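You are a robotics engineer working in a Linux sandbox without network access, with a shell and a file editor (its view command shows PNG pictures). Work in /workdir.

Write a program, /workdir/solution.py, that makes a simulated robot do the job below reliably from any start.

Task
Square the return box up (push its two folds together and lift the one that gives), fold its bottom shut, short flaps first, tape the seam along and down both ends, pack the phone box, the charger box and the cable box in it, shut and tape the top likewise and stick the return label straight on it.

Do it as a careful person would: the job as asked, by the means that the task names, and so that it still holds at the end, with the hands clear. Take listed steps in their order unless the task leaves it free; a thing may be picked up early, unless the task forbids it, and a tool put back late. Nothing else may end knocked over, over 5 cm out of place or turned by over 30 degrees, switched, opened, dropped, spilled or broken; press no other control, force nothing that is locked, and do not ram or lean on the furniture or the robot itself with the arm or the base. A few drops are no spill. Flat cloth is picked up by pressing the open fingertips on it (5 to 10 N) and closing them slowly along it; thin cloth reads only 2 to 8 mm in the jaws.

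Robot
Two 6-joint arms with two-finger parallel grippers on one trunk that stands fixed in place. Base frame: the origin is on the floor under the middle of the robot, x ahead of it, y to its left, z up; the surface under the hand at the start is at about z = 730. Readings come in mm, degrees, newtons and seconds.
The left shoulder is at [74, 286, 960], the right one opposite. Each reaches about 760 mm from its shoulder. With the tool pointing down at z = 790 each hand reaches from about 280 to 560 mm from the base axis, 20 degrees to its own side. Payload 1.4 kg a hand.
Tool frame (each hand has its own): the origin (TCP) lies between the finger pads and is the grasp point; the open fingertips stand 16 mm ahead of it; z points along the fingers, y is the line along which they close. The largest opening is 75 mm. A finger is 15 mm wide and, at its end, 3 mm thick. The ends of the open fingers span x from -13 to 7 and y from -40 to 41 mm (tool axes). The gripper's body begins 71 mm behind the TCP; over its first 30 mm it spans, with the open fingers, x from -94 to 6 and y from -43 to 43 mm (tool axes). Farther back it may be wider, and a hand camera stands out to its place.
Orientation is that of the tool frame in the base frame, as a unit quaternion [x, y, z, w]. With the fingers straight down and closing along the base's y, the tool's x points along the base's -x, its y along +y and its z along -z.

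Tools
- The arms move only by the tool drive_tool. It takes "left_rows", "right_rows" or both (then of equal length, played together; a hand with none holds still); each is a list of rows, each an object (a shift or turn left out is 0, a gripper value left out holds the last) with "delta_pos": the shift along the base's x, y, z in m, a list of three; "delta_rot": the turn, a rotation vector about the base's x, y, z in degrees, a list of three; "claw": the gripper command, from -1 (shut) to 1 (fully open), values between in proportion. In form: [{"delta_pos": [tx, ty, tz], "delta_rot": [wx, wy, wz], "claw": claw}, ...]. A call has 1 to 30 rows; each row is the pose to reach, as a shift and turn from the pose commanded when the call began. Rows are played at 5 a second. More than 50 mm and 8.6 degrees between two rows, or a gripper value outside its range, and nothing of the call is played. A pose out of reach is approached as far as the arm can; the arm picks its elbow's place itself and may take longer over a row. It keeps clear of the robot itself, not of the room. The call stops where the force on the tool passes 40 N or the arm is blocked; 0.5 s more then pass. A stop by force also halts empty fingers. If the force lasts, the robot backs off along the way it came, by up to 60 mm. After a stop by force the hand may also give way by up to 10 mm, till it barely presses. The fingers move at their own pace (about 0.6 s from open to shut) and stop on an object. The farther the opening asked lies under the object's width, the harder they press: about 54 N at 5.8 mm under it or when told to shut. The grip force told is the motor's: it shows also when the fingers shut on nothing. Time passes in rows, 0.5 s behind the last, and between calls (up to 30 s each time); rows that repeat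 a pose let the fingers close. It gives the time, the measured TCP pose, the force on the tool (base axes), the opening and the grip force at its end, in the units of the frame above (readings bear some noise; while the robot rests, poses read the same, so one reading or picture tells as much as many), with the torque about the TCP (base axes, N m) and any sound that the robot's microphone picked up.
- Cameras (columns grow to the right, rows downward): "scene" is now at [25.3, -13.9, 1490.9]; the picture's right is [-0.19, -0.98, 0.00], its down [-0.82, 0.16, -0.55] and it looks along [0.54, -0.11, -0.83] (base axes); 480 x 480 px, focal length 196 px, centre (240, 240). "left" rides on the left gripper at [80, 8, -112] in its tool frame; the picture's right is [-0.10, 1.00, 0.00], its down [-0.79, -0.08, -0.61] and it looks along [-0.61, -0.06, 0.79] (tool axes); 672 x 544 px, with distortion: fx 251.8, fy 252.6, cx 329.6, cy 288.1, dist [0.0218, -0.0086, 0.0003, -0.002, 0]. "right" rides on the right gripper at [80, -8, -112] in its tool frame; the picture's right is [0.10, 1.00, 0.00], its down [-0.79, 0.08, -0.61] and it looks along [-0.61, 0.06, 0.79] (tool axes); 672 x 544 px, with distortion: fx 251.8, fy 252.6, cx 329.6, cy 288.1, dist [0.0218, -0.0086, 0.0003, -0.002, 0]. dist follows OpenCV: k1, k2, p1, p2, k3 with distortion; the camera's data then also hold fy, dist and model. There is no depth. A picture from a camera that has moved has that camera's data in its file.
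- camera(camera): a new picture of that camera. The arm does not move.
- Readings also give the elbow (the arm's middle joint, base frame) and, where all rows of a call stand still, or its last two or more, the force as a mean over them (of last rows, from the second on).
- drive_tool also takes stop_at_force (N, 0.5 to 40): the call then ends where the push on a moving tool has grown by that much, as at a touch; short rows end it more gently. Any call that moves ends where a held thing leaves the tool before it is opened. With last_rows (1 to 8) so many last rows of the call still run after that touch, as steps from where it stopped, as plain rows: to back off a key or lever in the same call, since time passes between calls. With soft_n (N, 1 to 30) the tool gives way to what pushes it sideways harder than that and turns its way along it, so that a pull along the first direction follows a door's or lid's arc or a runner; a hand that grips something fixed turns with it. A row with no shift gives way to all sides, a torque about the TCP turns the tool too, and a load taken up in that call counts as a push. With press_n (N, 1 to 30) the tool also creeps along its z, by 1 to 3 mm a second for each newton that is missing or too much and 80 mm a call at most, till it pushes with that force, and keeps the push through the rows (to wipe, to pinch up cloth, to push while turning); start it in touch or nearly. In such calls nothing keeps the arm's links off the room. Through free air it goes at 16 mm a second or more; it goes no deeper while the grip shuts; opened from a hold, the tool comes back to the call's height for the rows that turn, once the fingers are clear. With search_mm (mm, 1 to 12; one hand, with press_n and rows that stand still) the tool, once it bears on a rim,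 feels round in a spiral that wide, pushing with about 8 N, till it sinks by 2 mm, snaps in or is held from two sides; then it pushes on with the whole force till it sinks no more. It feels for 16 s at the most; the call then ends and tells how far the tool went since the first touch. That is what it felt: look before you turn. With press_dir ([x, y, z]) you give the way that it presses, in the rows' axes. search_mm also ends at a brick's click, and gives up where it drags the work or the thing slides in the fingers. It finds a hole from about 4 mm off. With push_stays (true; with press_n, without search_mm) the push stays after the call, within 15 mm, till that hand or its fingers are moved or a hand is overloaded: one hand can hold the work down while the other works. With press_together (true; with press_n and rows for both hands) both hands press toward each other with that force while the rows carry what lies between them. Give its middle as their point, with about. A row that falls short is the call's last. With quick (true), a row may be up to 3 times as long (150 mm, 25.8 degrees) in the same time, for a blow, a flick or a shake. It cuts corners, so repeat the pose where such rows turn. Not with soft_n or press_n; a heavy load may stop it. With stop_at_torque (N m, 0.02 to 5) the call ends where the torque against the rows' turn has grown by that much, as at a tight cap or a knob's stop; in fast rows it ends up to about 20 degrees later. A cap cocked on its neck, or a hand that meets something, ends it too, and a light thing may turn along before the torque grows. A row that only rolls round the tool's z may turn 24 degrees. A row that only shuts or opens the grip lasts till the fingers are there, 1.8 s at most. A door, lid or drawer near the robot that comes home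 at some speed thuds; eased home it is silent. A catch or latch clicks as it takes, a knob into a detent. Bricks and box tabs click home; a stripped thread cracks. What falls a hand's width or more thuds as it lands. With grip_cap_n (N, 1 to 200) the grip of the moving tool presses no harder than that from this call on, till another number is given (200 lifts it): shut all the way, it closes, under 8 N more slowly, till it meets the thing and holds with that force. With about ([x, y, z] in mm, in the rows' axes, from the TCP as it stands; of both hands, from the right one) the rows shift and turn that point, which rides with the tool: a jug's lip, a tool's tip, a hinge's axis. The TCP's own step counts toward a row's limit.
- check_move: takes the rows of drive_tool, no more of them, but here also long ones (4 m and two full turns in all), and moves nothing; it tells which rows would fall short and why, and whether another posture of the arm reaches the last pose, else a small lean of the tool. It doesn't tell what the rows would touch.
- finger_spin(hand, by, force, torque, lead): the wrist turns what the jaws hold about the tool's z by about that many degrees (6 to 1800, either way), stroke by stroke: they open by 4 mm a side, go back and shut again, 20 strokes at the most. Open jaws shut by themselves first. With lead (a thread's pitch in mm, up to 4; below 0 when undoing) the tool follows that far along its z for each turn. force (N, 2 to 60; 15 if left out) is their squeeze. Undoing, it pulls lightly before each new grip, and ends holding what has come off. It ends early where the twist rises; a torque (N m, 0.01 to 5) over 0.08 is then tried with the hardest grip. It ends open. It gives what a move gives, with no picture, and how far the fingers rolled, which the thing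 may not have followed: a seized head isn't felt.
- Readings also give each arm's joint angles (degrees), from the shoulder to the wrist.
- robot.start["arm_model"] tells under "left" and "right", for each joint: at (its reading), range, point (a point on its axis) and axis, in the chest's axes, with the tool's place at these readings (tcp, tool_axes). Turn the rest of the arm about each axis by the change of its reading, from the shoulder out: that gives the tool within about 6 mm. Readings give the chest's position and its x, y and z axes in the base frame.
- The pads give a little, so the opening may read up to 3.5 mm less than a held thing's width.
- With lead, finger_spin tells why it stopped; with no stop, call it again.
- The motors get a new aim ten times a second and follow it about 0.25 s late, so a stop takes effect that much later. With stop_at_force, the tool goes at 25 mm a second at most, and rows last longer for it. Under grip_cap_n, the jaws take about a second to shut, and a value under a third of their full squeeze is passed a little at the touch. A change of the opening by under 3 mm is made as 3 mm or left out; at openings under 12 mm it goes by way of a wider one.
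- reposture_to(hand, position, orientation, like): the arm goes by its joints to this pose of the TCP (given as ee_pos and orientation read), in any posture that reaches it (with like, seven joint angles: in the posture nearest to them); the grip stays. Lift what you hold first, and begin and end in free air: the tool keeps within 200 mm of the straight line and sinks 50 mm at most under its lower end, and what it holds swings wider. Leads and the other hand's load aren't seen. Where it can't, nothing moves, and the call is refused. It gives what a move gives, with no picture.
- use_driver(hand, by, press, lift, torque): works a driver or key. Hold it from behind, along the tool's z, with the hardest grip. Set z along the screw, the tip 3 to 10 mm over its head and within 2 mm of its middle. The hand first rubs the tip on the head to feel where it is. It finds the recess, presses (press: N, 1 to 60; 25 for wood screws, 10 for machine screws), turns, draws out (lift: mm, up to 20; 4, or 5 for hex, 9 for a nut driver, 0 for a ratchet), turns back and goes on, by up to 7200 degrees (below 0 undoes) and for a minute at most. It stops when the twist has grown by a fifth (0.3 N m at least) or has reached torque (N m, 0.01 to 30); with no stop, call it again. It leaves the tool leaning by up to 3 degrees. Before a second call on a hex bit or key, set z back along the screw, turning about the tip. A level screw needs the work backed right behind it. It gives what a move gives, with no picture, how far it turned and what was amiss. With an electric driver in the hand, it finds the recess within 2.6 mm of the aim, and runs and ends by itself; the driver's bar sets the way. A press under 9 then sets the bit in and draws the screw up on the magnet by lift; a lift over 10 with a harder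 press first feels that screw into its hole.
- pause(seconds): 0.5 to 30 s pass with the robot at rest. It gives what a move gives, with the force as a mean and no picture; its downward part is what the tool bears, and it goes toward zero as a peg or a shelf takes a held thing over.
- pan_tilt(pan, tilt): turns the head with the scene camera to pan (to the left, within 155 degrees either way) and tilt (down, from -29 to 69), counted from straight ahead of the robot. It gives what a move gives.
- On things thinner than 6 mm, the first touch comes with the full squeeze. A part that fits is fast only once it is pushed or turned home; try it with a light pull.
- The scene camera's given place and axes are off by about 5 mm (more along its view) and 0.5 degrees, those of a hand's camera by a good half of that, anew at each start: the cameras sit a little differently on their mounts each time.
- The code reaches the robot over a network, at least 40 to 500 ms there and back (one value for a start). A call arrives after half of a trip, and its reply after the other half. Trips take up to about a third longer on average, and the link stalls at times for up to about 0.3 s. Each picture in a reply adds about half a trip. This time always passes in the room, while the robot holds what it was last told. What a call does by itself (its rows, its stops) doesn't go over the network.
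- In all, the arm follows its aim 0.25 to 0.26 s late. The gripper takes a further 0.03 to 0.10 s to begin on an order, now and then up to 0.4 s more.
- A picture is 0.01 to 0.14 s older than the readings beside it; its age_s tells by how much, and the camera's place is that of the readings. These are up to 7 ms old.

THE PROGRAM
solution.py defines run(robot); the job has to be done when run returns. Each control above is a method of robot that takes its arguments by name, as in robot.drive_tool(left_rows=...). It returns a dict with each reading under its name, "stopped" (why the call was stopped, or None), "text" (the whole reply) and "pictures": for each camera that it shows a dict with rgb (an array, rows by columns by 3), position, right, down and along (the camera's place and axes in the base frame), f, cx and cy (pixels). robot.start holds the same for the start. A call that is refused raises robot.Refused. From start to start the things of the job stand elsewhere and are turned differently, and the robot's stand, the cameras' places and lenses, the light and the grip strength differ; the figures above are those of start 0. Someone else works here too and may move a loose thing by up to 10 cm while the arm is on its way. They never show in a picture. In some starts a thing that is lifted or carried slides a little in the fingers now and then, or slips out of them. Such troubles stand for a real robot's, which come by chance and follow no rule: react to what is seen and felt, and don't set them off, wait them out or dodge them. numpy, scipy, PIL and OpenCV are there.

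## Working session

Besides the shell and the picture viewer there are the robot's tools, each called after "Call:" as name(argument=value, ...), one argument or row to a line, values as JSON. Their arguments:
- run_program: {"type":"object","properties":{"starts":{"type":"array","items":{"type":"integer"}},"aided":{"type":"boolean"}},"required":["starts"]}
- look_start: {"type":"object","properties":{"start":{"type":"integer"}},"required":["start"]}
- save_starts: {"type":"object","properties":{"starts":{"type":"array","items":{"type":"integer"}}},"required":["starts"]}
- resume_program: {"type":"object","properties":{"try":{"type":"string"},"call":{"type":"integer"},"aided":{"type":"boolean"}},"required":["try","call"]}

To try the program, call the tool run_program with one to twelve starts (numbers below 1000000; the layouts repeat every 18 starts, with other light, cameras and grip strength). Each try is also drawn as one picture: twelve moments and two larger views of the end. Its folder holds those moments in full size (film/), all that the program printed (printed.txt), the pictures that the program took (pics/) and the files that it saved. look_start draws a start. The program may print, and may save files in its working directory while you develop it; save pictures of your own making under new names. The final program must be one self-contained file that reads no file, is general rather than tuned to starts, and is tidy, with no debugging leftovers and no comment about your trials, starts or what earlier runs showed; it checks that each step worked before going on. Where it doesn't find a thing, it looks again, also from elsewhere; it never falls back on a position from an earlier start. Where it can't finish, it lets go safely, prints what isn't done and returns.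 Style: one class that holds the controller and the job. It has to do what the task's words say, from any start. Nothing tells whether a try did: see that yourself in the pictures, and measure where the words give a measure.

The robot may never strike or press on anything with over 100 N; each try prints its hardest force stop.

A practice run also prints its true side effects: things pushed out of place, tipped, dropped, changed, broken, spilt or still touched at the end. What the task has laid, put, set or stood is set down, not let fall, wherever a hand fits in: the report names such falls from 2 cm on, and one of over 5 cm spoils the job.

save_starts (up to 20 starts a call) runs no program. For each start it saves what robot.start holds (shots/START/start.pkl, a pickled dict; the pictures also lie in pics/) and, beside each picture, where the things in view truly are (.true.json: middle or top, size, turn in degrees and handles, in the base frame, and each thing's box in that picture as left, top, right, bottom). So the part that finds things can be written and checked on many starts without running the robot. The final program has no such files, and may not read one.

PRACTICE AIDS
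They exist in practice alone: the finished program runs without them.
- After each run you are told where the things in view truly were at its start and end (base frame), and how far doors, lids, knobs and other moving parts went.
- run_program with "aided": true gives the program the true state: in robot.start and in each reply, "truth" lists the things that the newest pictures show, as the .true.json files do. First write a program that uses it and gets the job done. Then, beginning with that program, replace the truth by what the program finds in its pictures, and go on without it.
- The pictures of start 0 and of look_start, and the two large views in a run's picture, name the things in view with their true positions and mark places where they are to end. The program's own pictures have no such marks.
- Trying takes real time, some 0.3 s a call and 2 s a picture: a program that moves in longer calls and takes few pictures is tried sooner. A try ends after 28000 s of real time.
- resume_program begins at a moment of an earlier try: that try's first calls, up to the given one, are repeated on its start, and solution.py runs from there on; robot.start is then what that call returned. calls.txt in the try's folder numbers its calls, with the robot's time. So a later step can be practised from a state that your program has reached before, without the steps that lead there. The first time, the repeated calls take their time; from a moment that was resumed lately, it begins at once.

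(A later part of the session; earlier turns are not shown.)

```bash
cd /workdir/dev; cat lib.py; cat mk; cat lv.py
```

```text
def flat(c):
    t = c.T["return box"]
    u = dirn(t["yaw"])
    m = np.array(t["centre"]) + 70 * u; m[2] = 730
    return m, u

def wait(c, s):
    c.now = c.robot.pause(seconds=s); c.calls += 1

def square(c, upto=125):
    m, u = flat(c)
    t = np.radians(56)
    RL = frame(-Z * np.cos(t) + u * np.sin(t), np.cross(u, Z))
    t = np.radians(48)
    RR = frame(-Z * np.cos(t) + Y * np.sin(t), -X)
    A, B, C = m - 165 * u, m + 25 * u + 4 * Z, m + 165 * u
    w = 6
    low = TIP + [0, -w / 2 * np.sign(RR[2, 1]), 0]
    up = TIP + [0, (w / 2 + 2) * np.sign(RR[2, 1]), 0]
    c.play({"left": c.line(c.aim["left"], *at(A - 20 * u + 40 * Z, RL), -1, n=4), "right": c.line(c.aim["right"], *at(C + 25 * u + 40 * Z, RR, low), w / 37.5 - 1, n=4)})
    c.both(at(A - 15 * u + 6 * Z, RL), at(C + 20 * u + 7 * Z, RR, low), step=15)
    c.both(at(A - 4 * u + 5 * Z, RL), at(C + 9 * u + 6 * Z, RR, low), step=6)
    c.both(at(A - 4 * u + 2 * Z, RL), at(C + 9 * u + 2 * Z, RR, low), step=6); c.show("touch")
    c.loads = {"left": [(TIP, -6 * u + 3 * Z)], "right": [(TIP, 6 * u + 1 * Z)]}
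    c.both(c.aim["left"], c.aim["right"], n=4)
    def push(a, F):
        p = B + 140 * (u * np.cos(np.radians(a)) + Z * np.sin(np.radians(a)))
        d = unit(p - A - 4 * Z)
        c.loads = {"left": [(TIP, -F * (d @ u) * u + 2.5 * Z)], "right": [(up, F * d)]}
        c.both(c.aim["left"], at(p, RR, up), step=10, n=3)
    for a, F in ((12, 10), (15, 14), (30, 12), (50, 7), (70, 5), (90, 4), (108, 4)):
        push(a, F)
        if a == 30:
            c.state("a%d" % a)
            if c.T["left wall"]["now"] < 10: return False
    arc = lambda a: at(B + 140 * (u * np.cos(np.radians(a)) + Z * np.sin(np.radians(a))), RR, up)
    c.loads = {"left": [], "right": [(up, 8 * Z)]}
    c.both(c.aim["left"], arc(110), n=4)
    c.go("left", c.aim["left"][0] - 100 * u + 10 * Z); c.by("left", -60 * u + 120 * Z)
    c.state("alone")
    for a, F in ((125, 6), (upto, 4), (125, 2), (105, 1), (95, 0)):
        c.loads["right"] = [(up, F * Z)]
        c.go("right", *arc(a), step=10, n=3)
        if a == upto: c.state("a%d" % a)
    c.by("right", 60 * u + 40 * Z, step=10)
    c.state("free")
    return True

def body(c):
    """middle of the tube and its axes: u along the long walls, w from front to back, v towards the top"""
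    T = c.T
    f, b = np.array(T["return box"]["centre"]), np.array(T["back wall"]["centre"])
    return (f + b) / 2

def flip(c, m, u, deg, to, tilt=40, lift=40, F=5):
    """squeeze the end walls (u from the left hand to the right) and turn about u"""
    v = np.cross(Z, u)
    t = np.radians(tilt)
    w = 50
    def hands(p, a, gap):
        K = rot(-u, a)
        RL = K @ frame(u * np.cos(t) - Z * np.sin(t), Z)
        RR = frame(-u * np.cos(t) - Z * np.sin(t), -v)
        return at(p - (99 + gap) * u, RL, TIP), at(p + (99 + gap) * u, RR)
    a0, a1 = (-57, 33) if deg > 0 else (33, -57)
    L, R = hands(m + 60 * Z, a0, 60)
    c.play({"left": c.arc("left", c.aim["left"], *L, w / 37.5 - 1), "right": c.arc("right", c.aim["right"], *R, -1)})
    c.both(*hands(m, a0, 25), step=25)
    c.both(*hands(m, a0, 3), step=8); c.show("near")
    c.loads = {"left": [(TIP, -F * u)], "right": [(TIP, F * u)]}
    c.both(*hands(m, a0, 3), n=4); c.show("held")
    top = (m + to) / 2; top[2] = max(m[2], to[2]) + lift
    c.state("held")
    c.both(*hands(np.r_[m[:2], m[2] + 30], a0, 3), step=5); c.show("up"); c.state("up")
    c.both(*hands(top, a0 * .7, 3), step=12, about=TIP)
    c.both(*hands(top, a1, 3), step=15, about=TIP); c.show("turned"); c.state("turned")
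    c.both(*hands(to, a1, 3), step=8); c.show("down")
    c.loads = {h: [] for h in HANDS}
    c.both(*hands(to, a1, 3), n=4)
    c.both(*hands(to, a1, 30), step=10)
    c.both(*hands(to + 30 * Z, 0, 60))
    c.state("flipped")

LOCAL = {"return box": (0, 0, -72), "back wall": (0, 0, 72), "left wall": (-97, 0, 0), "right wall": (97, 0, 0)}
for _e, _s in (("bottom", -1), ("top", 1)):
    LOCAL.update({"front %s flap" % _e: (0, 46 * _s, -72), "back %s flap" % _e: (0, 46 * _s, 72), "left %s flap" % _e: (-97, 42 * _s, 0), "right %s flap" % _e: (97, 42 * _s, 0)})

def boxpose(c, tag="", cam="scene"):
    """centre and axes (u left->right, v bottom->top, w front->back) from a new picture's truth"""
    old, c.T = c.T, {}
    c.snap(cam)
    T = c.T; c.T = {**old, **T}
    names = [n for n in LOCAL if n in T and "centre" in T[n]]
    if len(names) < 3:
        print(tag, "box not seen", names); return c.mem.get("box", (np.array([420, 0, 804.0]), np.array([-Y, X, Z]).T))
    A = np.array([LOCAL[n] for n in names], float); B = np.array([T[n]["pivot" if "flap" in n else "centre"] for n in names], float)
    while True:
        K = Rot.align_vectors(B - B.mean(0), A - A.mean(0))[0].as_matrix()
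        m = B.mean(0) - K @ A.mean(0)
        e = np.linalg.norm(A @ K.T + m - B, axis=1)
        if e.max() < 14 or len(A) < 5: break
        A, B = np.delete(A, e.argmax(), 0), np.delete(B, e.argmax(), 0)
    g = lambda n: "%d" % round(T[n]["now"]) if n in T else "?"
    print(tag, "#%d" % c.calls, m.round(0), "u az %.0f el %.0f v %s" % (np.degrees(np.arctan2(K[1, 0], K[0, 0])), np.degrees(np.arcsin(K[2, 0])), K[:, 1].round(2)), "walls", g("left wall"), g("back wall"), g("right wall"),
          "bot lrfb", *[g(s + " bottom flap") for s in ("left", "right", "front", "back")], "top", *[g(s + " top flap") for s in ("left", "right", "front", "back")])
    c.mem["box"] = m, K
    return m, K

def can(c, h, *poses):
    p0, R0 = c.cmd[h]
    rows = [{"delta_pos": ((p - p0) / 1000).tolist(), "delta_rot": rotvec(R @ R0.T).tolist()} for p, R in poses]
    r = c.robot.check_move(**{h + "_rows": rows}); c.calls += 1
    return r

def level(m, K):
    u = unit(K[:, 0] * [1, 1, 0])
    return np.r_[m[:2], 804.0], np.column_stack([u, np.cross(Z, u), Z])

def slide(c, m, u, m2, u2, z, F=1.5, half=75):
    P = lambda m, u, dz: [at(np.r_[m[:2], z + dz] + s * half * u, frame(-Z - 0.35 * s * u * [0, 1, 0], -X)) for h, s in zip(HANDS, (-1, 1))]
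    a, b = P(m, u, 50)
    c.play({"left": c.arc("left", c.aim["left"], *a, -1), "right": c.arc("right", c.aim["right"], *b, -1)})
    c.both(*P(m, u, 4), step=15)
    c.loads = {h: [(TIP, F * Z)] for h in HANDS}
    c.both(*P(m, u, 3), n=4); c.show("press")
    rows = [P(m + (m2 - m) * k / 12, unit(u + (u2 - u) * k / 12), 3) for k in range(1, 13)]
    c.play({h: [r[i] + (None,) for r in rows] for i, h in enumerate(HANDS)}); c.show("slid")
    c.loads = {h: [] for h in HANDS}
    c.both(*P(m2, u2, 60))

def standup(c, m, K, to, yaw, t=42, deg=90):
    u = K[:, 0]
    t = np.radians(t)
    Rb = frame([0, np.cos(t), -np.sin(t)], [0, 0, -1])
    pb = np.array([97, -106, -30.0])
    p, R = m + K @ pb, K @ Rb
    c.swing("right", p - 50 * R[:, 2] + 40 * Z, R, 0.2)
    c.go("right", p - 40 * R[:, 2])
    c.go("right", p, step=15); c.show("in", ["right"], np.zeros(3))
    c.grip("right", -1, 6, grip_cap_n=30); c.show("grip", ["right"], np.zeros(3))
    boxpose(c, "held")
    for a in np.linspace(0, deg, 7)[1:]:
        s = a / deg
        Ka = rot(Z, yaw * s) @ rot(-u, a) @ K
        ma = m + (np.r_[to, 0] - m) * s
        ma[2] = 731 + 116 * np.sin(np.radians(a)) + 74 * np.cos(np.radians(a))
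        c.loads["right"] = [(np.zeros(3), -0.7 * Z)]
        c.go("right", ma + Ka @ pb, Ka @ Rb, step=20, turn=5)
        boxpose(c, "a%d" % a)
    c.loads["right"] = []
    c.grip("right", 0)
    c.by("right", -45 * c.aim["right"][1][:, 2] + 10 * Z)
    c.park("right")

def turnflat(c, goal, u2):
    m, u = flat(c)
    P = lambda m, u, z: [at(m + s * 110 * u + z * Z, frame(-Z - 0.2 * s * -Y + 0.15 * X, -X)) for h, s in zip(HANDS, (-1, 1))]
    a, b = P(m, u, 60)
    c.play({"left": c.arc("left", c.aim["left"], *a, -1), "right": c.arc("right", c.aim["right"], *b, -1)})
    c.both(*P(m, u, 12), step=15)
    c.loads = {h: [(TIP, 4 * Z)] for h in HANDS}
    c.both(*P(m, u, 11), n=4)
    c.both(*P(goal, u2, 11), step=8)
    c.loads = {h: [] for h in HANDS}
    c.both(*P(goal, u2, 70))
    c.state("turned")

def clampflip(c, m, u, to, u2=None, F=4, w=35, tau=24, d0=40, deg=90, lift=None, half=96):
    """squeeze the end walls at m (u from the left hand to the right) and turn by deg, near side up"""
    pt = np.array([-12.0, 0, 16])
    u2 = u if u2 is None else u2
    def hands(p, u, d, gap):
        t = np.radians(tau + max(0, gap - 25) * .5)
        dev = np.cos(np.radians(d)) * np.cross(Z, u) - np.sin(np.radians(d)) * Z
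        return [at(p + s * (half + gap) * u, frame(-s * u * np.cos(t) + dev * np.sin(t), dev), pt) for s in (-1, 1)]
    L, R = hands(m + 70 * Z, u, 80, 60)
    c.play({"left": c.arc("left", c.aim["left"], *L, w / 37.5 - 1), "right": c.arc("right", c.aim["right"], *R, w / 37.5 - 1)})
    c.both(*hands(m, u, d0, 20), step=25)
    c.both(*hands(m, u, d0, 5), step=8); c.show("near", point=pt)
    c.loads = {"left": [(pt, -F * u)], "right": [(pt, F * u)]}
    c.both(*hands(m, u, d0, 0), n=4); c.show("held", point=pt)
    boxpose(c, "held")
    top = (m + to) / 2; top[2] = lift or 730 + 148
    c.loads = {"left": [(pt, -F * u - .65 * Z)], "right": [(pt, F * u - .65 * Z)]}
    c.both(*hands(np.r_[m[:2], m[2] + 30], u, d0, 0), step=8); c.show("up", point=pt); boxpose(c, "up")
    for dz in (45, 60, 75):
        c.both(*hands(np.r_[m[:2], m[2] + dz], u, d0, 0), step=4); c.show("z%d" % dz, point=pt); boxpose(c)
    top = np.r_[m[:2], m[2] + 75]
    for k in (.08, .16, .3, .5, .7):
        c.both(*hands(top, u, d0 + deg * k, 0), step=5, turn=2, about=pt); c.show("k%.2f" % k, point=pt); boxpose(c)
    c.both(*hands(top, u2, d0 + deg * .9, 0), step=15, about=pt); c.show("turned", point=pt); boxpose(c, "turned")
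    c.both(*hands(to, u2, d0 + deg, 0), step=8, about=pt); c.show("down", point=pt)
    c.loads = {h: [] for h in HANDS}
    c.both(*hands(to, u2, d0 + deg, 2), n=4)
    c.both(*hands(to, u2, d0 + deg, 25), step=10)
    c.both(*hands(to + 30 * Z, u2, 80, 60))
    return boxpose(c, "flipped")

def tipup(c, m, K, to, yaw=0, h="right", t0=38, verbose=True):
    """pinch the upper near flap and tip the tube over its far edge"""
    u, v = K[:, 0], K[:, 1]
    def tool(t, v):
        t = np.radians(t)
        return frame(np.cos(t) * v - np.sin(t) * Z, np.cross(v, Z) * (1 if h == "right" else -1))
    def hold(a):
        s = a / 90
        Ka = rot(Z, yaw * s) @ rot(-u, a) @ K
        ma = m + (np.r_[to, 0] - m) * s
        ma[2] = 730 + 116 * np.sin(np.radians(a)) + 74 * np.cos(np.radians(a))
        return ma + Ka @ [0, -104, 72], tool(np.clip(a, t0, 80), rot(Z, yaw * s) @ v)
    R = tool(t0, v)
    upw = R[:, 1] * np.sign(R[2, 1])
    edge = m + K @ [0, -116, 70]
    p = edge + 12 * R[:, 2] + 16 * upw
    c.swing(h, p - 45 * R[:, 2] + 10 * Z, R, 0.5)
    c.go(h, p, step=15); c.show("in", [h], np.zeros(3))
    if verbose: boxpose(c, "in")
    P = m + K @ [0, -104, 72] + [15, 0, 60]
    c.play({h: [(p + (P - p) * k / 8, R, 0.5 - 1.5 * k / 8) for k in range(1, 9)] + [(P, R, -1)] * 2}, grip_cap_n=40); c.show("grip", [h], np.zeros(3))
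    if verbose: boxpose(c, "held")
    c.loads[h] = [(np.array([0, 0, 50.0]), -1.3 * Z)]
    c.go(h, P + [20, 0, 55], tool(t0 + 10, v), step=12)
    if verbose: boxpose(c, "hang")
    v2 = rot(Z, yaw) @ v
    foot = np.r_[to, 730] - 72 * v2
    arc = lambda a, dz=0: foot + 263 * (np.sin(np.radians(a)) * v2 + np.cos(np.radians(a)) * Z) + dz * Z
    c.go(h, arc(6, 15), tool(78, v2), step=15, turn=4)
    if verbose: boxpose(c, "over")
    for a in (6, 14, 23, 33.2):
        c.loads[h] = [(np.array([0, 0, 50.0]), -0.6 * Z)]
        c.go(h, arc(a), tool(80, v2), step=10)
        if verbose: boxpose(c, "a%d" % a)
    c.loads[h] = []
    c.grip(h, -0.3)
    c.go(h, c.aim[h][0] + 45 * Z - 10 * v2, tool(68, v2))
    c.park(h)
    return boxpose(c, "stood")

def standing(c, tag="box"):
    """middle, direction of the long walls (to the right), of the short walls (away) and the rim's height"""
    m, K = boxpose(c, tag)
    T = c.T
    ax = lambda *ns: next(np.array(T[n]["axis"]) * [1, 1, 0] for n in ns if n in T)
    e = "bottom" if K[2, 1] < 0 else "top"
    u = unit(ax("back %s flap" % e, "front %s flap" % e)); w = unit(ax("right %s flap" % e, "left %s flap" % e))
    u, w = u * -np.sign(u[1]), w * np.sign(w[0])
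    m = np.mean([T["%s %s flap" % (s, e)]["pivot"] for s in ("left", "right")], axis=0)
    if type(c.robot).__name__ == "Fake" and "expect" in c.mem: return c.mem["expect"], -Y, X
    return m, u, w

def shorts(c, m, u, w, angles, rho=52, tilt=(45, 15), first=0):
    n = np.cross(w, Z)
    def hands(a, out=0):
        a = np.radians(a)
        P = []
        for s in (-1, 1):
            t = np.radians(tilt[s > 0])
            R = frame(-Z * np.cos(t) - s * n * np.sin(t), -w)
            d, nn = -s * n * np.sin(a) + Z * np.cos(a), s * n * np.cos(a) + Z * np.sin(a)
            P.append(at(m + s * 95 * u - 38 * w + rho * d + (6 + out) * nn, R))
        return P
    L, R = hands(0, 30)
    c.play({"left": c.arc("left", c.aim["left"], *L, -1), "right": c.arc("right", c.aim["right"], *R, -1)})
    a0 = first
    c.both(*hands(first, 3), step=10)
    for a, hold in angles:
        if hold < 0:
            a0 = a
            c.both(*hands(a, 3), step=15); boxpose(c, "back to %d" % a); continue
        rows = [hands(k) for k in np.arange(a0, a + (.1 if a > a0 else -.1), 5 if a > a0 else -5)]
        c.play({h: [r[i] + (None,) for r in rows] for i, h in enumerate(HANDS)})
        if hold: wait(c, hold)
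        c.show("a%d" % a, ["right"]); boxpose(c, "a%d" % a)
        a0 = a
    return hands

def flipped(t): return frame(-Z, X) @ rot(Y, t)
def default(t): return frame(-Z, -X) @ rot(Y, -t)
GRIP, ROLLER, GCOM = np.array([-48, -17, -4.]), np.array([140.5, -49.5, 0]), np.array([10, -5, 0.])

def gunpose(c):
    t = c.T["red tape gun"]
    if type(c.robot).__name__ == "Fake" and "gunexpect" in c.mem: return c.mem["gunexpect"]
    return np.array(t["centre"], float), rot(Z, t["yaw"])

def turngun(c, to, yaw, hold=default(20)):
    h = "right"
    g, G = gunpose(c)
    p, R = g + G @ GRIP, G @ hold
    c.swing(h, p + 90 * Z, R, 0.6)
    c.go(h, p, step=25)
    c.grip(h, -1, grip_cap_n=200)
    c.loads[h] = [(hold.T @ (GCOM - GRIP), -5.0 * Z)]
    c.go(h, p + 25 * Z, step=10, n=4)
    R = rot(Z, yaw) @ hold
    q = np.r_[to, p[2]]
    c.go(h, q + 25 * Z, R, turn=6)
    c.go(h, q + 2 * Z, step=10)
    c.loads[h] = []
    c.go(h, q, n=4)
    c.grip(h, 0.6)
    c.mem["gunexpect"] = q - rot(Z, yaw) @ GRIP, rot(Z, yaw)
    c.go(h, q + 110 * Z)

def takegun(c, t=15):
    h = "right"
    g, G = gunpose(c)
    p, R = g + G @ GRIP, G @ flipped(t)
    c.swing(h, p + 100 * Z, R, 0.6)
    c.go(h, p, step=25)
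    c.grip(h, -1, grip_cap_n=200)
    p1, R1 = c.pose(h)
    c.mem["gun"] = R1.T @ (g - p1), R1.T @ G
    c.loads[h] = [(gpoint(c, GCOM), -5.0 * Z)]
    c.go(h, p + 200 * Z, step=20)

def gpoint(c, a):
    return c.mem["gun"][0] + c.mem["gun"][1] @ a

def gunat(c, pos, th, d=Y):
    gz = np.cross(Z, d)
    gx = -(Z * np.cos(np.radians(th)) + d * np.sin(np.radians(th)))
    R = np.column_stack([gx, np.cross(gz, gx), gz]) @ c.mem["gun"][1].T
    return np.asarray(pos, float) - R @ gpoint(c, ROLLER), R

def gunshow(c, tag, d=Y):
    p, R = c.pose("right")
    G = R @ c.mem["gun"][1]
    print(tag, "roller", (p + R @ gpoint(c, ROLLER)).round(0), "th %.1f side %.1f" % (np.degrees(np.arctan2(-G[:, 0] @ d, -G[2, 0])), np.degrees(np.arcsin(G[2, 2]))),
          "F", (c.felt("right", gpoint(c, ROLLER))).round(1), "w", c.now["right_gripper_width"])

def guntruth(c):
    p, R = c.pose("right")
    t = c.T["red tape gun"]
    print("  gun off", (np.array(t["centre"]) - p - R @ gpoint(c, np.zeros(3))).round(0), "handle off", (np.array(t["handles"][0]) - p - R @ gpoint(c, np.array([-93, -16, 0.]))).round(0), [k for k in c.T if "tape" in k and "gun" not in k])

def longs(c, m, u, w, upto=88, rho=52):
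    def hands(a, out=0):
        a = np.radians(a)
        P = []
        for h, s, k in (("left", -1, -1), ("right", 1, 1)):
            R = frame(-Z + 1.1 * u + 0.2 * w, -u) if h == "left" else frame(-Z - 0.8 * u + 0.3 * w, u)
            d, nn = -k * w * np.sin(a) + Z * np.cos(a), k * w * np.cos(a) + Z * np.sin(a)
            P.append(at(m + 4 * Z + k * 70 * w + 10 * s * u + rho * d + (6 + out) * nn, R))
        return P
    L, R = hands(0, 25)
    c.play({"left": c.arc("left", c.aim["left"], L[0] + 45 * Z, L[1], -1), "right": c.arc("right", c.aim["right"], R[0] + 45 * Z, R[1], -1)})
    c.both(L, R)
    c.both(*hands(0, 3), step=10)
    rows = [hands(k) for k in np.arange(0, upto + .1, upto / 18)]
    c.play({h: [r[i] + (None,) for r in rows] for i, h in enumerate(HANDS)})
    c.show("longs"); boxpose(c, "longs")
    wait(c, 3)
    L, R = hands(upto)
    c.both((L[0] + 80 * Z - 20 * u, L[1]), (R[0] + 80 * Z + 20 * u, R[1]), step=20)

def holdpose(m, u, w, s=-60, dz=0, tilt=48):
    t = np.radians(tilt)
    return at(m + s * u + (8 + dz) * Z, frame(u * np.sin(t) - Z * np.cos(t), -u), np.array([3., 0, 16]))

def pinchturn(c, m, u, w, k, upto=72, beta=25, rho=54, F=3):
    """the left hand pinches a long flap (k: -1 near, 1 far) at its left end and turns it in"""
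    def hand(a, back=0):
        a, b = np.radians([a, beta])
        d = -k * w * np.sin(a) + Z * np.cos(a)
        R = frame(u * np.cos(b) - d * np.sin(b), -d)
        return m + 4 * Z + k * 72 * w - 86 * u + rho * d - back * R[:, 2], R
    h = "left"
    c.swing(h, *hand(0, 55), 0.2)
    c.go(h, *hand(0), step=20)
    c.grip(h, -1, 5, grip_cap_n=40)
    c.loads[h] = [(np.zeros(3), F * Z)]
    for a0, a1 in ((0, 30), (30, upto + 8)):
        c.play({h: [hand(a) + (None,) for a in np.linspace(a0, a1, 9)[1:]]}); c.show("a%d" % a1, [h]); boxpose(c)
    wait(c, 3)
    c.loads[h] = []
    c.play({h: [hand(a) + (None,) for a in np.linspace(upto + 8, 42, 6)[1:]]})
    c.grip(h, -0.5, 2)
    c.go(h, *hand(42, 55))

def holdshorts(c, m, u, w, dz):
    R = frame(-Z + 0.27 * w, -w)
    return at(m + 26 * w + dz * Z, R)

def roll(c, m, u, a, z, th, F=(0, 0), **kw):
    """roller to a along the travel and z over the top, with the force F on it (along the travel, up)"""
    d = -u
    top = m + 6 * Z
    c.loads["right"] = [(gpoint(c, GCOM), -5.0 * Z), (gpoint(c, ROLLER), F[0] * d + F[1] * Z)]
    kw.setdefault("step", 10)
    return c.go("right", *gunat(c, top + a * d + z * Z, th, d), about=gpoint(c, ROLLER), **kw)

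def rshow(c, m, u, tag):
    p, R = c.pose("right")
    G = R @ c.mem["gun"][1]
    r = p + R @ gpoint(c, ROLLER) - m - 6 * Z
    W = ik("right", *c.read("right")) - ik("right", *c.cmd["right"]) - c.defl("right", ik("right", p, R), p, R, [(gpoint(c, GCOM), -5.0 * Z)])
    q = ik("right", p, R)
    J = np.array([torque("right", q, p + R @ gpoint(c, ROLLER), e) for e in (-u, Z, np.cross(u, Z))]).T
    k = 1 / np.array([.5, .7, .7, .07, .07, .07])
    F = np.linalg.lstsq(J * k[:, None], np.radians(W) * STIFF * k, rcond=None)[0]
    print(tag, "a %.0f z %.0f side %.0f th %.0f" % (-r @ u, r[2], r @ np.cross(u, Z), np.degrees(np.arctan2(G[:, 0] @ u, -G[2, 0]))), "F", F.round(1), "w", c.now["right_gripper_width"])

def peek(c, h, cam, target, claw=1):
    best = max(((margin(h, *c.look_pose(h, np.array(cam, float), target, rot(np.array(target) - cam, r) @ Z, off)) - .1 * abs(r), r, off) for r in range(-90, 91, 15) for off in (-15, -5, 5, 15, 25)))
    c.swing(h, *c.look_pose(h, np.array(cam, float), target, rot(np.array(target) - cam, best[1]) @ Z, best[2]), claw)
#!/bin/bash
cd /workdir/dev; cat base.py ctl2.py lib.py "$@" > ../solution.py; python3 dry.py 7
#!/usr/bin/env python3
# lv.py [run] spec...   spec: cam:index[,index..][:crop l,t,r,b][:scale]
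import sys,glob
from PIL import Image, ImageDraw
a=sys.argv[1:]
d=sorted(glob.glob('/workdir/runs/*'))[-1]
if ':' not in a[0]: d=glob.glob('/workdir/runs/'+a.pop(0)+'*')[0]
ims=[]
for s in a:
    s=s.split(':'); F=[f for f in sorted(glob.glob(d+'/pics/*_'+s[0]+'.png'))]
    idx=range(len(F)) if s[1]=='all' else [int(i) for i in s[1].split(',')]
    for i in idx:
        im=Image.open(F[i]).convert('RGB')
        if s[0]!='scene': im=im.rotate(180)
        if len(s)>2 and s[2]: im=im.crop(tuple(map(int,s[2].split(','))))
        elif s[0]=='scene': im=im.crop((170,120,410,330))
        k=float(s[3]) if len(s)>3 else (2 if s[0]=='scene' else .75)
        im=im.resize((int(im.width*k),int(im.height*k)),Image.LANCZOS)
        ImageDraw.Draw(im).text((3,3),F[i].split('/')[-1],fill=(255,255,0)); ims.append(im)
x=y=h=W=0;P=[]
for im in ims:
    if x+im.width>1530: x=0;y+=h;h=0
    P.append((x,y)); x+=im.width; h=max(h,im.height); W=max(W,x)
o=Image.new('RGB',(W,y+h))
for im,p in zip(ims,P): o.paste(im,p)
o.save('/workdir/tmp/a.png'); print(d,o.size)
```

```bash
cd /workdir/dev; for f in e7 e17 e18 e19 e20 e21 e22 e23 e24 e25 e26; do echo "#### $f"; cat $f.py; done; cat dry.py; cat geo.py
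```

```text
#### e7

START, RESUME = 7, None

def carry(c, h, name, to, yaw):
    t = c.T[name]
    p = np.array(t["centre"]); p[2] = 752
    tilt = 0 if name == "charger box" else 22
    R = max((frame(-Z, s * dirn(t["yaw"])) @ rot(Y, k * tilt) for s in (1, -1) for k in (1, -1)), key=lambda R: margin(h, p + 60 * Z, R))
    c.swing(h, p + 60 * Z, R, 1)
    c.go(h, p, step=25)
    c.grip(h, -1, 6, grip_cap_n=15); c.show(name, [h])
    c.go(h, p + 50 * Z)
    q = np.array([*to, 753])
    R2 = max((rot(Z, yaw - t["yaw"] + k) @ R for k in (0, 90, 180, 270)), key=lambda R: margin(h, q + 50 * Z, R))
    c.swing(h, q + 50 * Z, R2)
    c.go(h, q, step=15)
    c.grip(h, 1)
    c.go(h, q + 100 * Z)

def go(c, robot):
    c.park("right")
    carry(c, "left", "charger box", (300, 300), 0)
    carry(c, "left", "cable box", (500, 300), 0)
    c.state("cleared")
    m, u = flat(c)
    R = radial("right", m, 170)
    c.swing("right", *at(m + 60 * Z, R), -1)
    c.go("right", *at(m + 12 * Z, R), step=15)
    c.loads["right"] = [(TIP, 4 * Z)]
    c.grip("right", None); c.show("press", ["right"])
    goal = np.array([400, -70, 730.0])
    c.go("right", *at(goal + 12 * Z, R), step=15); c.show("dragged", ["right"])
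    c.loads["right"] = []
    c.by("right", 80 * Z)
    c.state("dragged")
    m, u = flat(c)
    P = lambda m, u, z: [at(m + s * 110 * u + z * Z, radial(h, m + s * 110 * u, 170)) for h, s in zip(HANDS, (-1, 1))]
    a, b = P(m, u, 60)
    c.play({"left": c.arc("left", c.aim["left"], *a, -1), "right": c.arc("right", c.aim["right"], *b, -1)})
    c.both(*P(m, u, 12), step=15)
    c.loads = {h: [(TIP, 4 * Z)] for h in HANDS}
    c.both(*P(m, u, 11), n=4); c.show("press")
    c.both(*P(goal, -Y, 11), step=8); c.show("turned")
    c.loads = {h: [] for h in HANDS}
    c.both(*P(goal, -Y, 70))
    c.state("turned")
    c.mark("flat")
    square(c)


def square(c):
    zl, zr = 2, 9
    m, u = flat(c)
    t = np.radians(58)
    RL = frame(-Z * np.cos(t) + u * np.sin(t), -X)
    t = np.radians(48)
    RR = frame(-Z * np.cos(t) - u * np.sin(t), -X)
    A, B, C = m - 165 * u, m + 25 * u + 4 * Z, m + 165 * u
    c.both(at(A - 20 * u + 60 * Z, RL), at(C + 20 * u + 60 * Z, RR), -1)
    c.both(at(A - 20 * u + zl * Z, RL), at(C + 20 * u + zr * Z, RR), step=15)
    c.both(at(A - 2 * u + zl * Z, RL), at(C + 2 * u + zr * Z, RR), step=5); c.show("touch")
    def push(a, F):
        p = B + 140 * (u * np.cos(np.radians(a)) + Z * np.sin(np.radians(a)))
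        d = unit(p - A - 4 * Z)
        c.loads = {"left": [(TIP, -F * (d @ u) * u)], "right": [(TIP, F * d)]}
        c.both(c.aim["left"], at(p, RR), step=10, n=3); c.show("a%d" % a, ["right"])
    push(2, 5)
    for a, F in ((12, 10), (15, 16), (30, 12), (50, 7), (70, 5), (90, 4), (110, 4)):
        push(a, F)
        c.state("a%d" % a)
    if c.T["left wall"]["now"] < 30: return
    c.mark("square")
    push(125, 4); c.state("a125"); c.show("", ["left"])
    c.snap("right"); c.snap("left")
    push(110, 2); c.state("a110")
    push(95, 0.5); c.state("a95")
    c.loads = {h: [] for h in HANDS}
    c.both((c.aim["left"][0] - 30 * u + 30 * Z, RL), (c.aim["right"][0] + 50 * u + 40 * Z, RR), step=10)
    c.state("free")
    wait(c, 10)
    c.state("later")
    c.mark("free")
#### e17

START, RESUME = 7, ("019_start7", "squared")

def go(c, robot):
    c.park("left"); c.park("right")
    m, K = level(*boxpose(c, "start"))
    tipup(c, m, K, (390, -70), 3)
    c.mark("standing")
#### e18

START, RESUME = 7, ("035_start7", "standing")

def go(c, robot):
    m, u, w = standing(c)
    print(m, u, w)
    shorts(c, m, u, w, [(45, 0), (0, 0), (90, 0), (20, 0), (120, 0), (50, 0), (120, 10), (50, 0), (145, 0), (60, 0)])
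    c.both((c.aim["left"][0] + 70 * Z, c.aim["left"][1]), (c.aim["right"][0] + 70 * Z, c.aim["right"][1]))
    c.park("left"); c.park("right")
    boxpose(c, "free")
    c.mark("shorts")
#### e19

START, RESUME = 7, ("036_start7", "shorts")

def go(c, robot):
    turngun(c, (380, -520), 50)
    c.park("right")
    m, u, w = standing(c)
    print(c.T["red tape gun"])
    R = frame(u * .6 - Z * .8, -u)
    p = m - 97 * u; p[2] = 830
    c.swing("left", *at(p - 30 * u + 50 * Z, R), 1)
    c.go("left", *at(p - 10 * u, R))
    c.go("left", *at([415, -165 + 99, 830], frame(-Y * .6 - Z * .8, Y)), step=10)
    c.mem["expect"] = np.array([415, -165, 888.])
    c.by("left", [0, 60, 30]); c.by("left", [0, 0, 150])
    m, u, w = standing(c)
    c.mark("moved")
    longs(c, m, u, w)
    c.park("right")
    m, u, w = standing(c)
    c.go("left", *holdpose(m, u, w, dz=70), 1)
    c.go("left", *holdpose(m, u, w, dz=10), step=8); boxpose(c, "half")
    c.loads["left"] = [(TIP, 10 * Z)]
    c.go("left", *holdpose(m, u, w), 0.3, n=4); c.show("hold", ["left"])
    m, u, w = standing(c)
    c.snap("left")
    takegun(c)
    c.swing("right", *gunat(c, m + 150 * u + 60 * Z, -30, -u))
    gunshow(c, "ready", -u); boxpose(c); guntruth(c); c.snap("left")
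    c.mark("ready")
#### e20

START, RESUME = 7, ("037_start7", "moved")

def go(c, robot):
    m, u, w = standing(c)
    shorts(c, m, u, w, [(145, 10), (50, -1), (145, 30), (50, -1)], tilt=(32, 15), first=30)
    wait(c, 20); boxpose(c, "later")
    c.both((c.aim["left"][0] + 40 * Z, c.aim["left"][1]), (c.aim["right"][0] + 40 * Z, c.aim["right"][1]))
    c.park("left"); c.park("right")
    boxpose(c, "free")
    c.mark("shorts")
#### e21

START, RESUME = 7, ("038_start7", "shorts")

def go(c, robot):
    m, u, w = standing(c)
    rho = 55
    def hands(a, out=0):
        a = np.radians(a)
        P = []
        for h, s, k in (("left", -1, -1), ("right", 1, 1)):
            R = frame(-Z + 1.1 * u + 0.2 * w, -u) if h == "left" else frame(-Z - 0.8 * u + 0.3 * w, u)
            d, nn = -k * w * np.sin(a) + Z * np.cos(a), k * w * np.cos(a) + Z * np.sin(a)
            P.append(at(m + 4 * Z + k * 72 * w + 6 * s * u + rho * d + (6 + out) * nn, R))
        return P
    L, R = hands(0, 25)
    c.play({"left": c.arc("left", c.aim["left"], L[0] + 45 * Z, L[1], -1), "right": c.arc("right", c.aim["right"], R[0] + 45 * Z, R[1], -1)})
    c.both(L, R)
    c.both(*hands(0, 3), step=10)
    for a, F in ((5, 2), (10, 4), (15, 6), (20, 8), (20, 11), (20, 14)):
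        c.loads = {"left": [(TIP, -F * w)], "right": [(TIP, F * w)]}
        c.both(*hands(a), n=5); c.show("F%d" % F); boxpose(c)
        if c.T["front bottom flap"]["now"] > 25 or c.T["back bottom flap"]["now"] > 25: break
    c.snap("left"); c.snap("right")
    for a in (35, 50, 70, 88):
        nn = lambda k: k * w * np.cos(np.radians(a)) + Z * np.sin(np.radians(a))
        c.loads = {"left": [(TIP, 5 * nn(-1))], "right": [(TIP, 5 * nn(1))]}
        c.both(*hands(a), n=5); c.show("a%d" % a); boxpose(c)
        if c.T["front bottom flap"]["now"] < 20: return
    wait(c, 5)
    c.loads = {h: [] for h in HANDS}
    L, R = hands(88)
    c.both((L[0] + 70 * Z - 20 * u, L[1]), (R[0] + 70 * Z + 20 * u, R[1]), step=20)
    boxpose(c, "free")
    c.mark("longs")
#### e22

START, RESUME = 7, ("038_start7", "shorts")

def go(c, robot):
    m, u, w = standing(c)
    c.swing("right", *holdshorts(c, m, u, w, 95), 1)
    c.go("right", *holdshorts(c, m, u, w, -8), step=20); boxpose(c, "held")
    pinchturn(c, m, u, w, -1)
    c.go("right", *holdshorts(c, m, u, w, 95), step=25)
    c.park("right")
    m, u, w = standing(c)
    pinchturn(c, m, u, w, 1)
    m, u, w = standing(c)
    c.mark("creased")
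    c.swing("left", *holdpose(m, u, w, dz=75), 1)
    c.go("left", *holdpose(m, u, w, dz=35), step=10)
    c.loads["left"] = [(TIP, 10 * Z)]
    P = c.line(c.aim["left"], *holdpose(m, u, w), n=8)
    c.play({"left": [p[:2] + (1 - i / 7,) for i, p in enumerate(P)]}); c.show("hold", ["left"])
    m, u, w = standing(c)
    c.snap("left")
    takegun(c)
    c.swing("right", *gunat(c, m + 150 * u + 60 * Z, -30, -u))
    gunshow(c, "ready", -u); boxpose(c); guntruth(c); c.snap("left")
    c.mark("ready")
#### e23

START, RESUME = 7, ("040_start7", "creased")

def go(c, robot):
    m, u, w = standing(c)
    takegun(c)
    if c.now["right_gripper_width"] < 10 and type(robot).__name__ != "Fake": return
    c.swing("right", *gunat(c, m + 190 * u + 60 * Z, -30, -u))
    c.swing("left", *holdpose(m, u, w, dz=75), 1)
    c.go("left", *holdpose(m, u, w, dz=35), step=10)
    c.loads["left"] = [(TIP, 14 * Z)]
    P = c.line(c.aim["left"], *holdpose(m, u, w), n=8)
    c.play({"left": [p[:2] + (1 - i / 7,) for i, p in enumerate(P)]}); c.show("hold", ["left"])
    m, u, w = standing(c); guntruth(c)
    c.mark("ready")
    roll(c, m, u, -135, -55, -35, step=25); rshow(c, m, u, "near")
    roll(c, m, u, -114, -55, -35, step=5); rshow(c, m, u, "touch")
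    roll(c, m, u, -112, -55, -35, (-4, 0), n=6); rshow(c, m, u, "press"); boxpose(c)
    roll(c, m, u, -112, -30, -35, (-4, 0)); rshow(c, m, u, "up")
    roll(c, m, u, -112, -4, -35, (-4, 0)); rshow(c, m, u, "up"); boxpose(c)
    roll(c, m, u, -107, 9, -30, (-3, 3), n=3); rshow(c, m, u, "corner")
    roll(c, m, u, -95, 13, -20, (0, 5), n=3); rshow(c, m, u, "corner")
    roll(c, m, u, -50, 13, -5, (0, 5)); rshow(c, m, u, "top"); boxpose(c)
    roll(c, m, u, 0, 13, 5, (0, 5)); rshow(c, m, u, "top"); boxpose(c)
    c.snap("left"); guntruth(c)
    c.mark("half")
#### e24

START, RESUME = 7, ("042_start7", "ready")

def go(c, robot):
    if robot.start["right_gripper_width"] < 10 and type(robot).__name__ != "Fake": return
    m, u, w = standing(c)
    c.loads["left"] = [(TIP, 18 * Z)]; c.grip("left", None, 2)
    roll(c, m, u, -135, -55, -35, step=25); rshow(c, m, u, "near")
    roll(c, m, u, -113, -57, -35, step=5); rshow(c, m, u, "touch")
    roll(c, m, u, -112, -57, -35, (-2, 0), n=6); rshow(c, m, u, "press")
    roll(c, m, u, -112, -30, -35, (-2, -2)); rshow(c, m, u, "up")
    roll(c, m, u, -112, 0, -35, (-2, -2)); rshow(c, m, u, "up"); boxpose(c)
    roll(c, m, u, -106, 15, -30, (-2, -2), n=3); rshow(c, m, u, "corner")
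    roll(c, m, u, -85, 16, -25, (-3, 0), n=3); rshow(c, m, u, "corner"); boxpose(c)
    roll(c, m, u, -75, 13, -20, (-3, 5), n=3); rshow(c, m, u, "down")
    roll(c, m, u, -40, 13, -10, (-3, 6)); rshow(c, m, u, "top"); boxpose(c)
    roll(c, m, u, 5, 13, -5, (-3, 8)); rshow(c, m, u, "top"); boxpose(c)
    c.snap("left"); guntruth(c)
    c.mark("half")
    c.loads["left"] = []
    c.grip("left", None, 3)
    c.by("left", -30 * u + 30 * Z); c.by("left", -120 * u + 20 * Z); boxpose(c, "let go"); c.snap("left")
    for a in (30, 55, 80):
        roll(c, m, u, a, 13, 0, (-3, 10)); rshow(c, m, u, "top")
    boxpose(c); c.snap("left")
    c.mark("end")
#### e25

START, RESUME = 7, ("043_start7", "half")

def go(c, robot):
    if robot.start["right_gripper_width"] < 10 and type(robot).__name__ != "Fake": return
    m, u, w = standing(c)
    c.loads["left"] = []
    c.grip("left", None, 3)
    c.by("left", -30 * u + 30 * Z); c.by("left", -120 * u + 20 * Z)
    c.swing("left", *c.look_pose("left", m + [-90, 290, 0], m + [0, 100, 0], off=15), 1)
    for a in (50, 80):
        roll(c, m, u, a, 13, 0, (0, 6)); rshow(c, m, u, "top")
    roll(c, m, u, 88, 15, 0, (0, 0), n=3); rshow(c, m, u, "edge"); c.snap("left")
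    c.mark("edge")
    for a in (120, 155):
        roll(c, m, u, a, 16, 0); rshow(c, m, u, "air"); c.snap("left")
    boxpose(c)
    for th in (-20, -35, -50, -62):
        roll(c, m, u, 155, 16 - th * .45, th, turn=4); rshow(c, m, u, "tilt"); c.snap("left")
    roll(c, m, u, 175, 60, -55); rshow(c, m, u, "pull"); c.snap("left")
    boxpose(c); guntruth(c)
#### e26

START, RESUME = 7, ("044_start7", "edge")

def go(c, robot):
    if robot.start["right_gripper_width"] < 10 and type(robot).__name__ != "Fake": return
    m, u, w = standing(c)
    peek(c, "left", m + [-20, 500, -10], m + [0, 100, -20])
    roll(c, m, u, 92, 16, 30, turn=4); rshow(c, m, u, "lean")
    roll(c, m, u, 112, 10, 44, turn=4); rshow(c, m, u, "lean"); c.snap("left")
    for a, z in ((116, -8), (110, -20), (106, -35), (102, -50)):
        roll(c, m, u, a, z, 46, step=5); rshow(c, m, u, "down"); boxpose(c, cam="left")
    for th in (40, 34, 28):
        roll(c, m, u, 106, -50, th, turn=3); rshow(c, m, u, "cut")
    roll(c, m, u, 140, -30, 28); c.snap("left")
    roll(c, m, u, 140, 60, 10); boxpose(c, cam="left")
# kinematic stand-in: readings equal commands
import sys, pickle, runpy, os, io, contextlib
from base import *
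class Fake:
    class Refused(Exception): pass
    def __init__(s,start):
        s.start=pickle.load(open(f'/workdir/shots/{start}/start.pkl','rb')); s.now=dict(s.start); s.now['truth']=[]; s.n=0; import json; s.start['truth']=json.load(open(f'/workdir/shots/{start}/pics/000_scene.true.json'))['things']
    def drive_tool(s,**k):
        s.now=dict(s.now); s.n+=1
        for h in HANDS:
            rows=k.get(h+'_rows')
            if rows:
                assert len(rows)<=30
                last=(np.zeros(3),np.eye(3))
                for r in rows:
                    cur=(np.array(r['delta_pos'])*1000,Rot.from_rotvec(np.radians(r['delta_rot'])).as_matrix())
                    assert np.linalg.norm(cur[0]-last[0])<50 and np.linalg.norm(rotvec(cur[1]@last[1].T))<8.6,(h,cur,last)
                    last=cur
                s.now[h+'_ee_pos']=np.array(s.now[h+'_ee_pos'])+cur[0]
                s.now[h+'_orientation']=Rot.from_matrix(cur[1]@Rot.from_quat(s.now[h+'_orientation']).as_matrix()).as_quat()
        return s.now
    def camera(s,camera): return dict(pictures=s.start['pictures'],truth=[dict(name='return box',centre=[400,0,732],yaw=-90),dict(name='return box left wall',now=90),dict(name='return box back wall',now=90,centre=[400,0,872])] if  os.environ.get('FLAT') else getattr(s,'T',[]))
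    def fake(s,c):
        s.now=dict(c.now); s.T=list(c.T.values())
        for h in HANDS: s.now[h+'_ee_pos']=c.cmd[h][0]; s.now[h+'_orientation']=Rot.from_matrix(c.cmd[h][1]).as_quat()
    def check_move(s,**k): return dict(text='every row is in reach')
    def pause(s,seconds): return s.now
    def pan_tilt(s,**k): return s.now
os.chdir('/workdir/tmp'); f=Fake(int(sys.argv[1]))
with contextlib.redirect_stdout(io.StringIO()) as o:
    try: runpy.run_path('/workdir/solution.py')['run'](f); err=None
    except Exception as e:
        import traceback; err=traceback.format_exc()
print('calls',f.n,'OK' if not err else err[-700:])
from base import *
def _lerp(P, n=4):
    P = np.array(P, float); return np.vstack([np.linspace(a, b, n, endpoint=False) for a, b in zip(P, P[1:])] + [P[-1:]])
PROF = _lerp([(16, -13, 3), (-11, -23, 10), (-30, -42, 19), (-48, -68, 30), (-56, -90, 32), (-71, -94, 32)], 3)   # z, xmin, thickness
def fingers(w):
    out = []
    for z, x0, th in PROF:
        for x in np.linspace(x0, 6, 4):
            for s in (1, -1):
                out += [(x, s * w / 2, z, 0), (x, s * (w / 2 + th), z, 0)]
    return np.array(out, float)
BODY = np.array([(x, y, z, 0) for x in np.linspace(-94, 6, 5) for y in (-43, 0, 43) for z in (-71, -87)] +
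                [(-44, 0, z, 30) for z in (-100, -120, -140, -166, -185)] + [(x, 0, -122, 5) for x in (0, 20, 40, 60)] + [(85, 0, -118, 20)], float)
def hand_points(p, R, w, h=None, part="all"):
    L = BODY if part == "body" else np.vstack([fingers(w), BODY])
    P = np.c_[p + L[:, :3] @ R.T, L[:, 3]]
    if h:
        q = ik(h, p, R)
        if q is not None:
            sh, el, w5, W, _, _ = fk_points(h, q)
            P = np.vstack([P, np.c_[np.linspace(W, w5, 3), [36] * 3], np.c_[np.linspace(w5, el, 8), [36] * 8], np.c_[np.linspace(el, sh, 6)[:-1], [42] * 5]])
    return P
def sd_box(P, c, K, half):
    d = np.abs((P[:, :3] - c) @ K) - half
    return (np.linalg.norm(np.maximum(d, 0), axis=1) + np.minimum(d.max(1), 0) - P[:, 3]).min()
def slab(P):
    return sd_box(P, np.array([0, 0, 905.0]), np.eye(3), np.array([200, 450, 15.0]))
def table(P):
    return (P[:, 2] - P[:, 3]).min() - 730
def apart(P, Q):
    return (np.linalg.norm(P[:, None, :3] - Q[None, :, :3], axis=2) - P[:, None, 3] - Q[None, :, 3]).min()
```

View /workdir/start0/pics/000_scene.png

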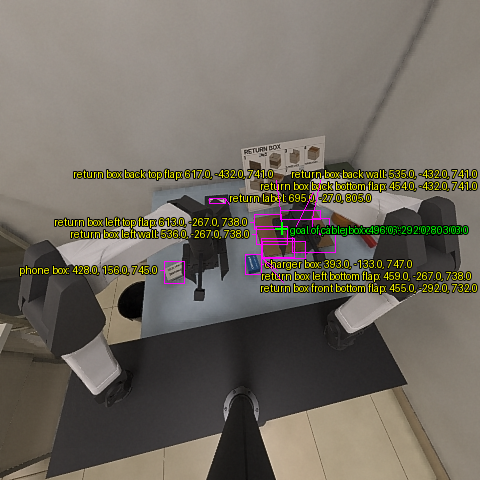

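```bash
cd /workdir/dev; cat t5.py; cat t4.py | head -60
```

```text
from t4 import *
for az,bx,by in((120,440,-180),(120,455,-200),(126,440,-170),(126,455,-170),(126,455,-210),(132,455,-170),(132,470,-170),(132,455,-130)):
  d=dirn(az); w=np.cross(d,Z); line=[]
  for t in (5,12,20):
    H=flipped(t); worst=99; sl=99
    for top in (894,829):
      for a,z,th in ((-125,-50,-20),(-108,10,-20),(0,13,0),(108,10,46),(112,-50,46),(112,-50,28)):
        p,R,_,_=gun(np.array([bx,by,top+z])+a*d,th,d,H,-48); worst=min(worst,margin('right',p,R)); sl=min(sl,slab(hand_points(p,R,22,'right')))
    line.append((t,int(worst),int(sl)))
  m=np.array([bx,by,894.]); H=flipped(12)
  A,B=rightset(m,d,H,((108,10,46),(112,-50,46),(112,-50,28),(60,13,30),(0,13,0)))
  best=[]
  for a,ww in((0,54),(35,54),(70,54)):
    for rel in range(-70,-19,10):
      taz=az-180+rel
      for tilt in(45,55,65):
        z=dirn(taz)*np.sin(np.radians(tilt))-Z*np.cos(np.radians(tilt))
        for roll in range(-90,31,30):
            R=frame(z,-dirn(taz))@rot(Z,roll); p=m+a*d+ww*w-R@TIP
            mg=min(margin('left',p,R),margin('left',p+40*Z,R),margin('left',p-65*Z,R))
            if mg<10: continue
            L=hand_points(p,R,0,'left'); cg=apart(L[12:],B)
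            if cg<0: continue
            best.append((int(min(cg,apart(L,A)-10)),int(mg),a,rel,tilt,roll))
  print(az,bx,by,line,[max([b for b in best if b[4]==t],default=None) for t in(45,55,65)])
from t3 import *
def gunpts():
    P=[(140.5,-49.5,z,13) for z in(-16,0,14)]
    P+=[(32+40*np.cos(a),8.5+40*np.sin(a),z,15) for a in np.radians(range(0,360,30)) for z in(-15,13)]
    P+=[(x,-17,0,18) for x in range(-140,-20,24)]+[(x,y,z,12) for x,y in((110,-42),(85,-35),(105,-15)) for z in(-17,12)]
    return np.array(P,float)
GP=gunpts(); TIP=np.array([-3,0,16.])
def rightset(m,d,H,poses):
    A=[];B=[]
    for a,z,th in poses:
        p,R,g,G=gun(m+a*d+z*Z,th,d,H,-48)
        A.append(hand_points(p,R,22,'right')); B.append(np.c_[g+GP[:,:3]@G.T,GP[:,3]])
    return np.vstack(A),np.vstack(B)
if __name__=='__main__':
 for az,bx,by in((90,440,-160),(105,440,-160),(105,480,-80),(120,460,-160),(120,470,-80),(120,470,0),(135,470,-140),(135,470,-80),(135,470,0),(135,470,60)):
  d=dirn(az); w=np.cross(d,Z); m=np.array([bx,by,894.]); H=flipped(12)
  A,B=rightset(m,d,H,((108,10,46),(112,-50,46),(112,-50,28),(60,13,30),(0,13,0)))
  best=[]
  for a,ww in((-20,52),(30,52),(70,52)):
    for taz in range(-130,20,15):
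      for tilt in(15,30,45,60,70):
        z=dirn(taz)*np.sin(np.radians(tilt))-Z*np.cos(np.radians(tilt))
        for roll in range(-120,121,30):
            R=frame(z,-dirn(taz))@rot(Z,roll); p=m+a*d+ww*w-R@TIP
            mg=margin('left',p,R)
            if mg<8: continue
            L=hand_points(p,R,0,'left'); cg=apart(L,B)
            if cg<0: continue
            best.append((int(min(cg,apart(L,A)-10)),int(cg),int(mg),a,taz,tilt,roll))
  print(az,bx,by,sorted(best)[::-1][:4])
```

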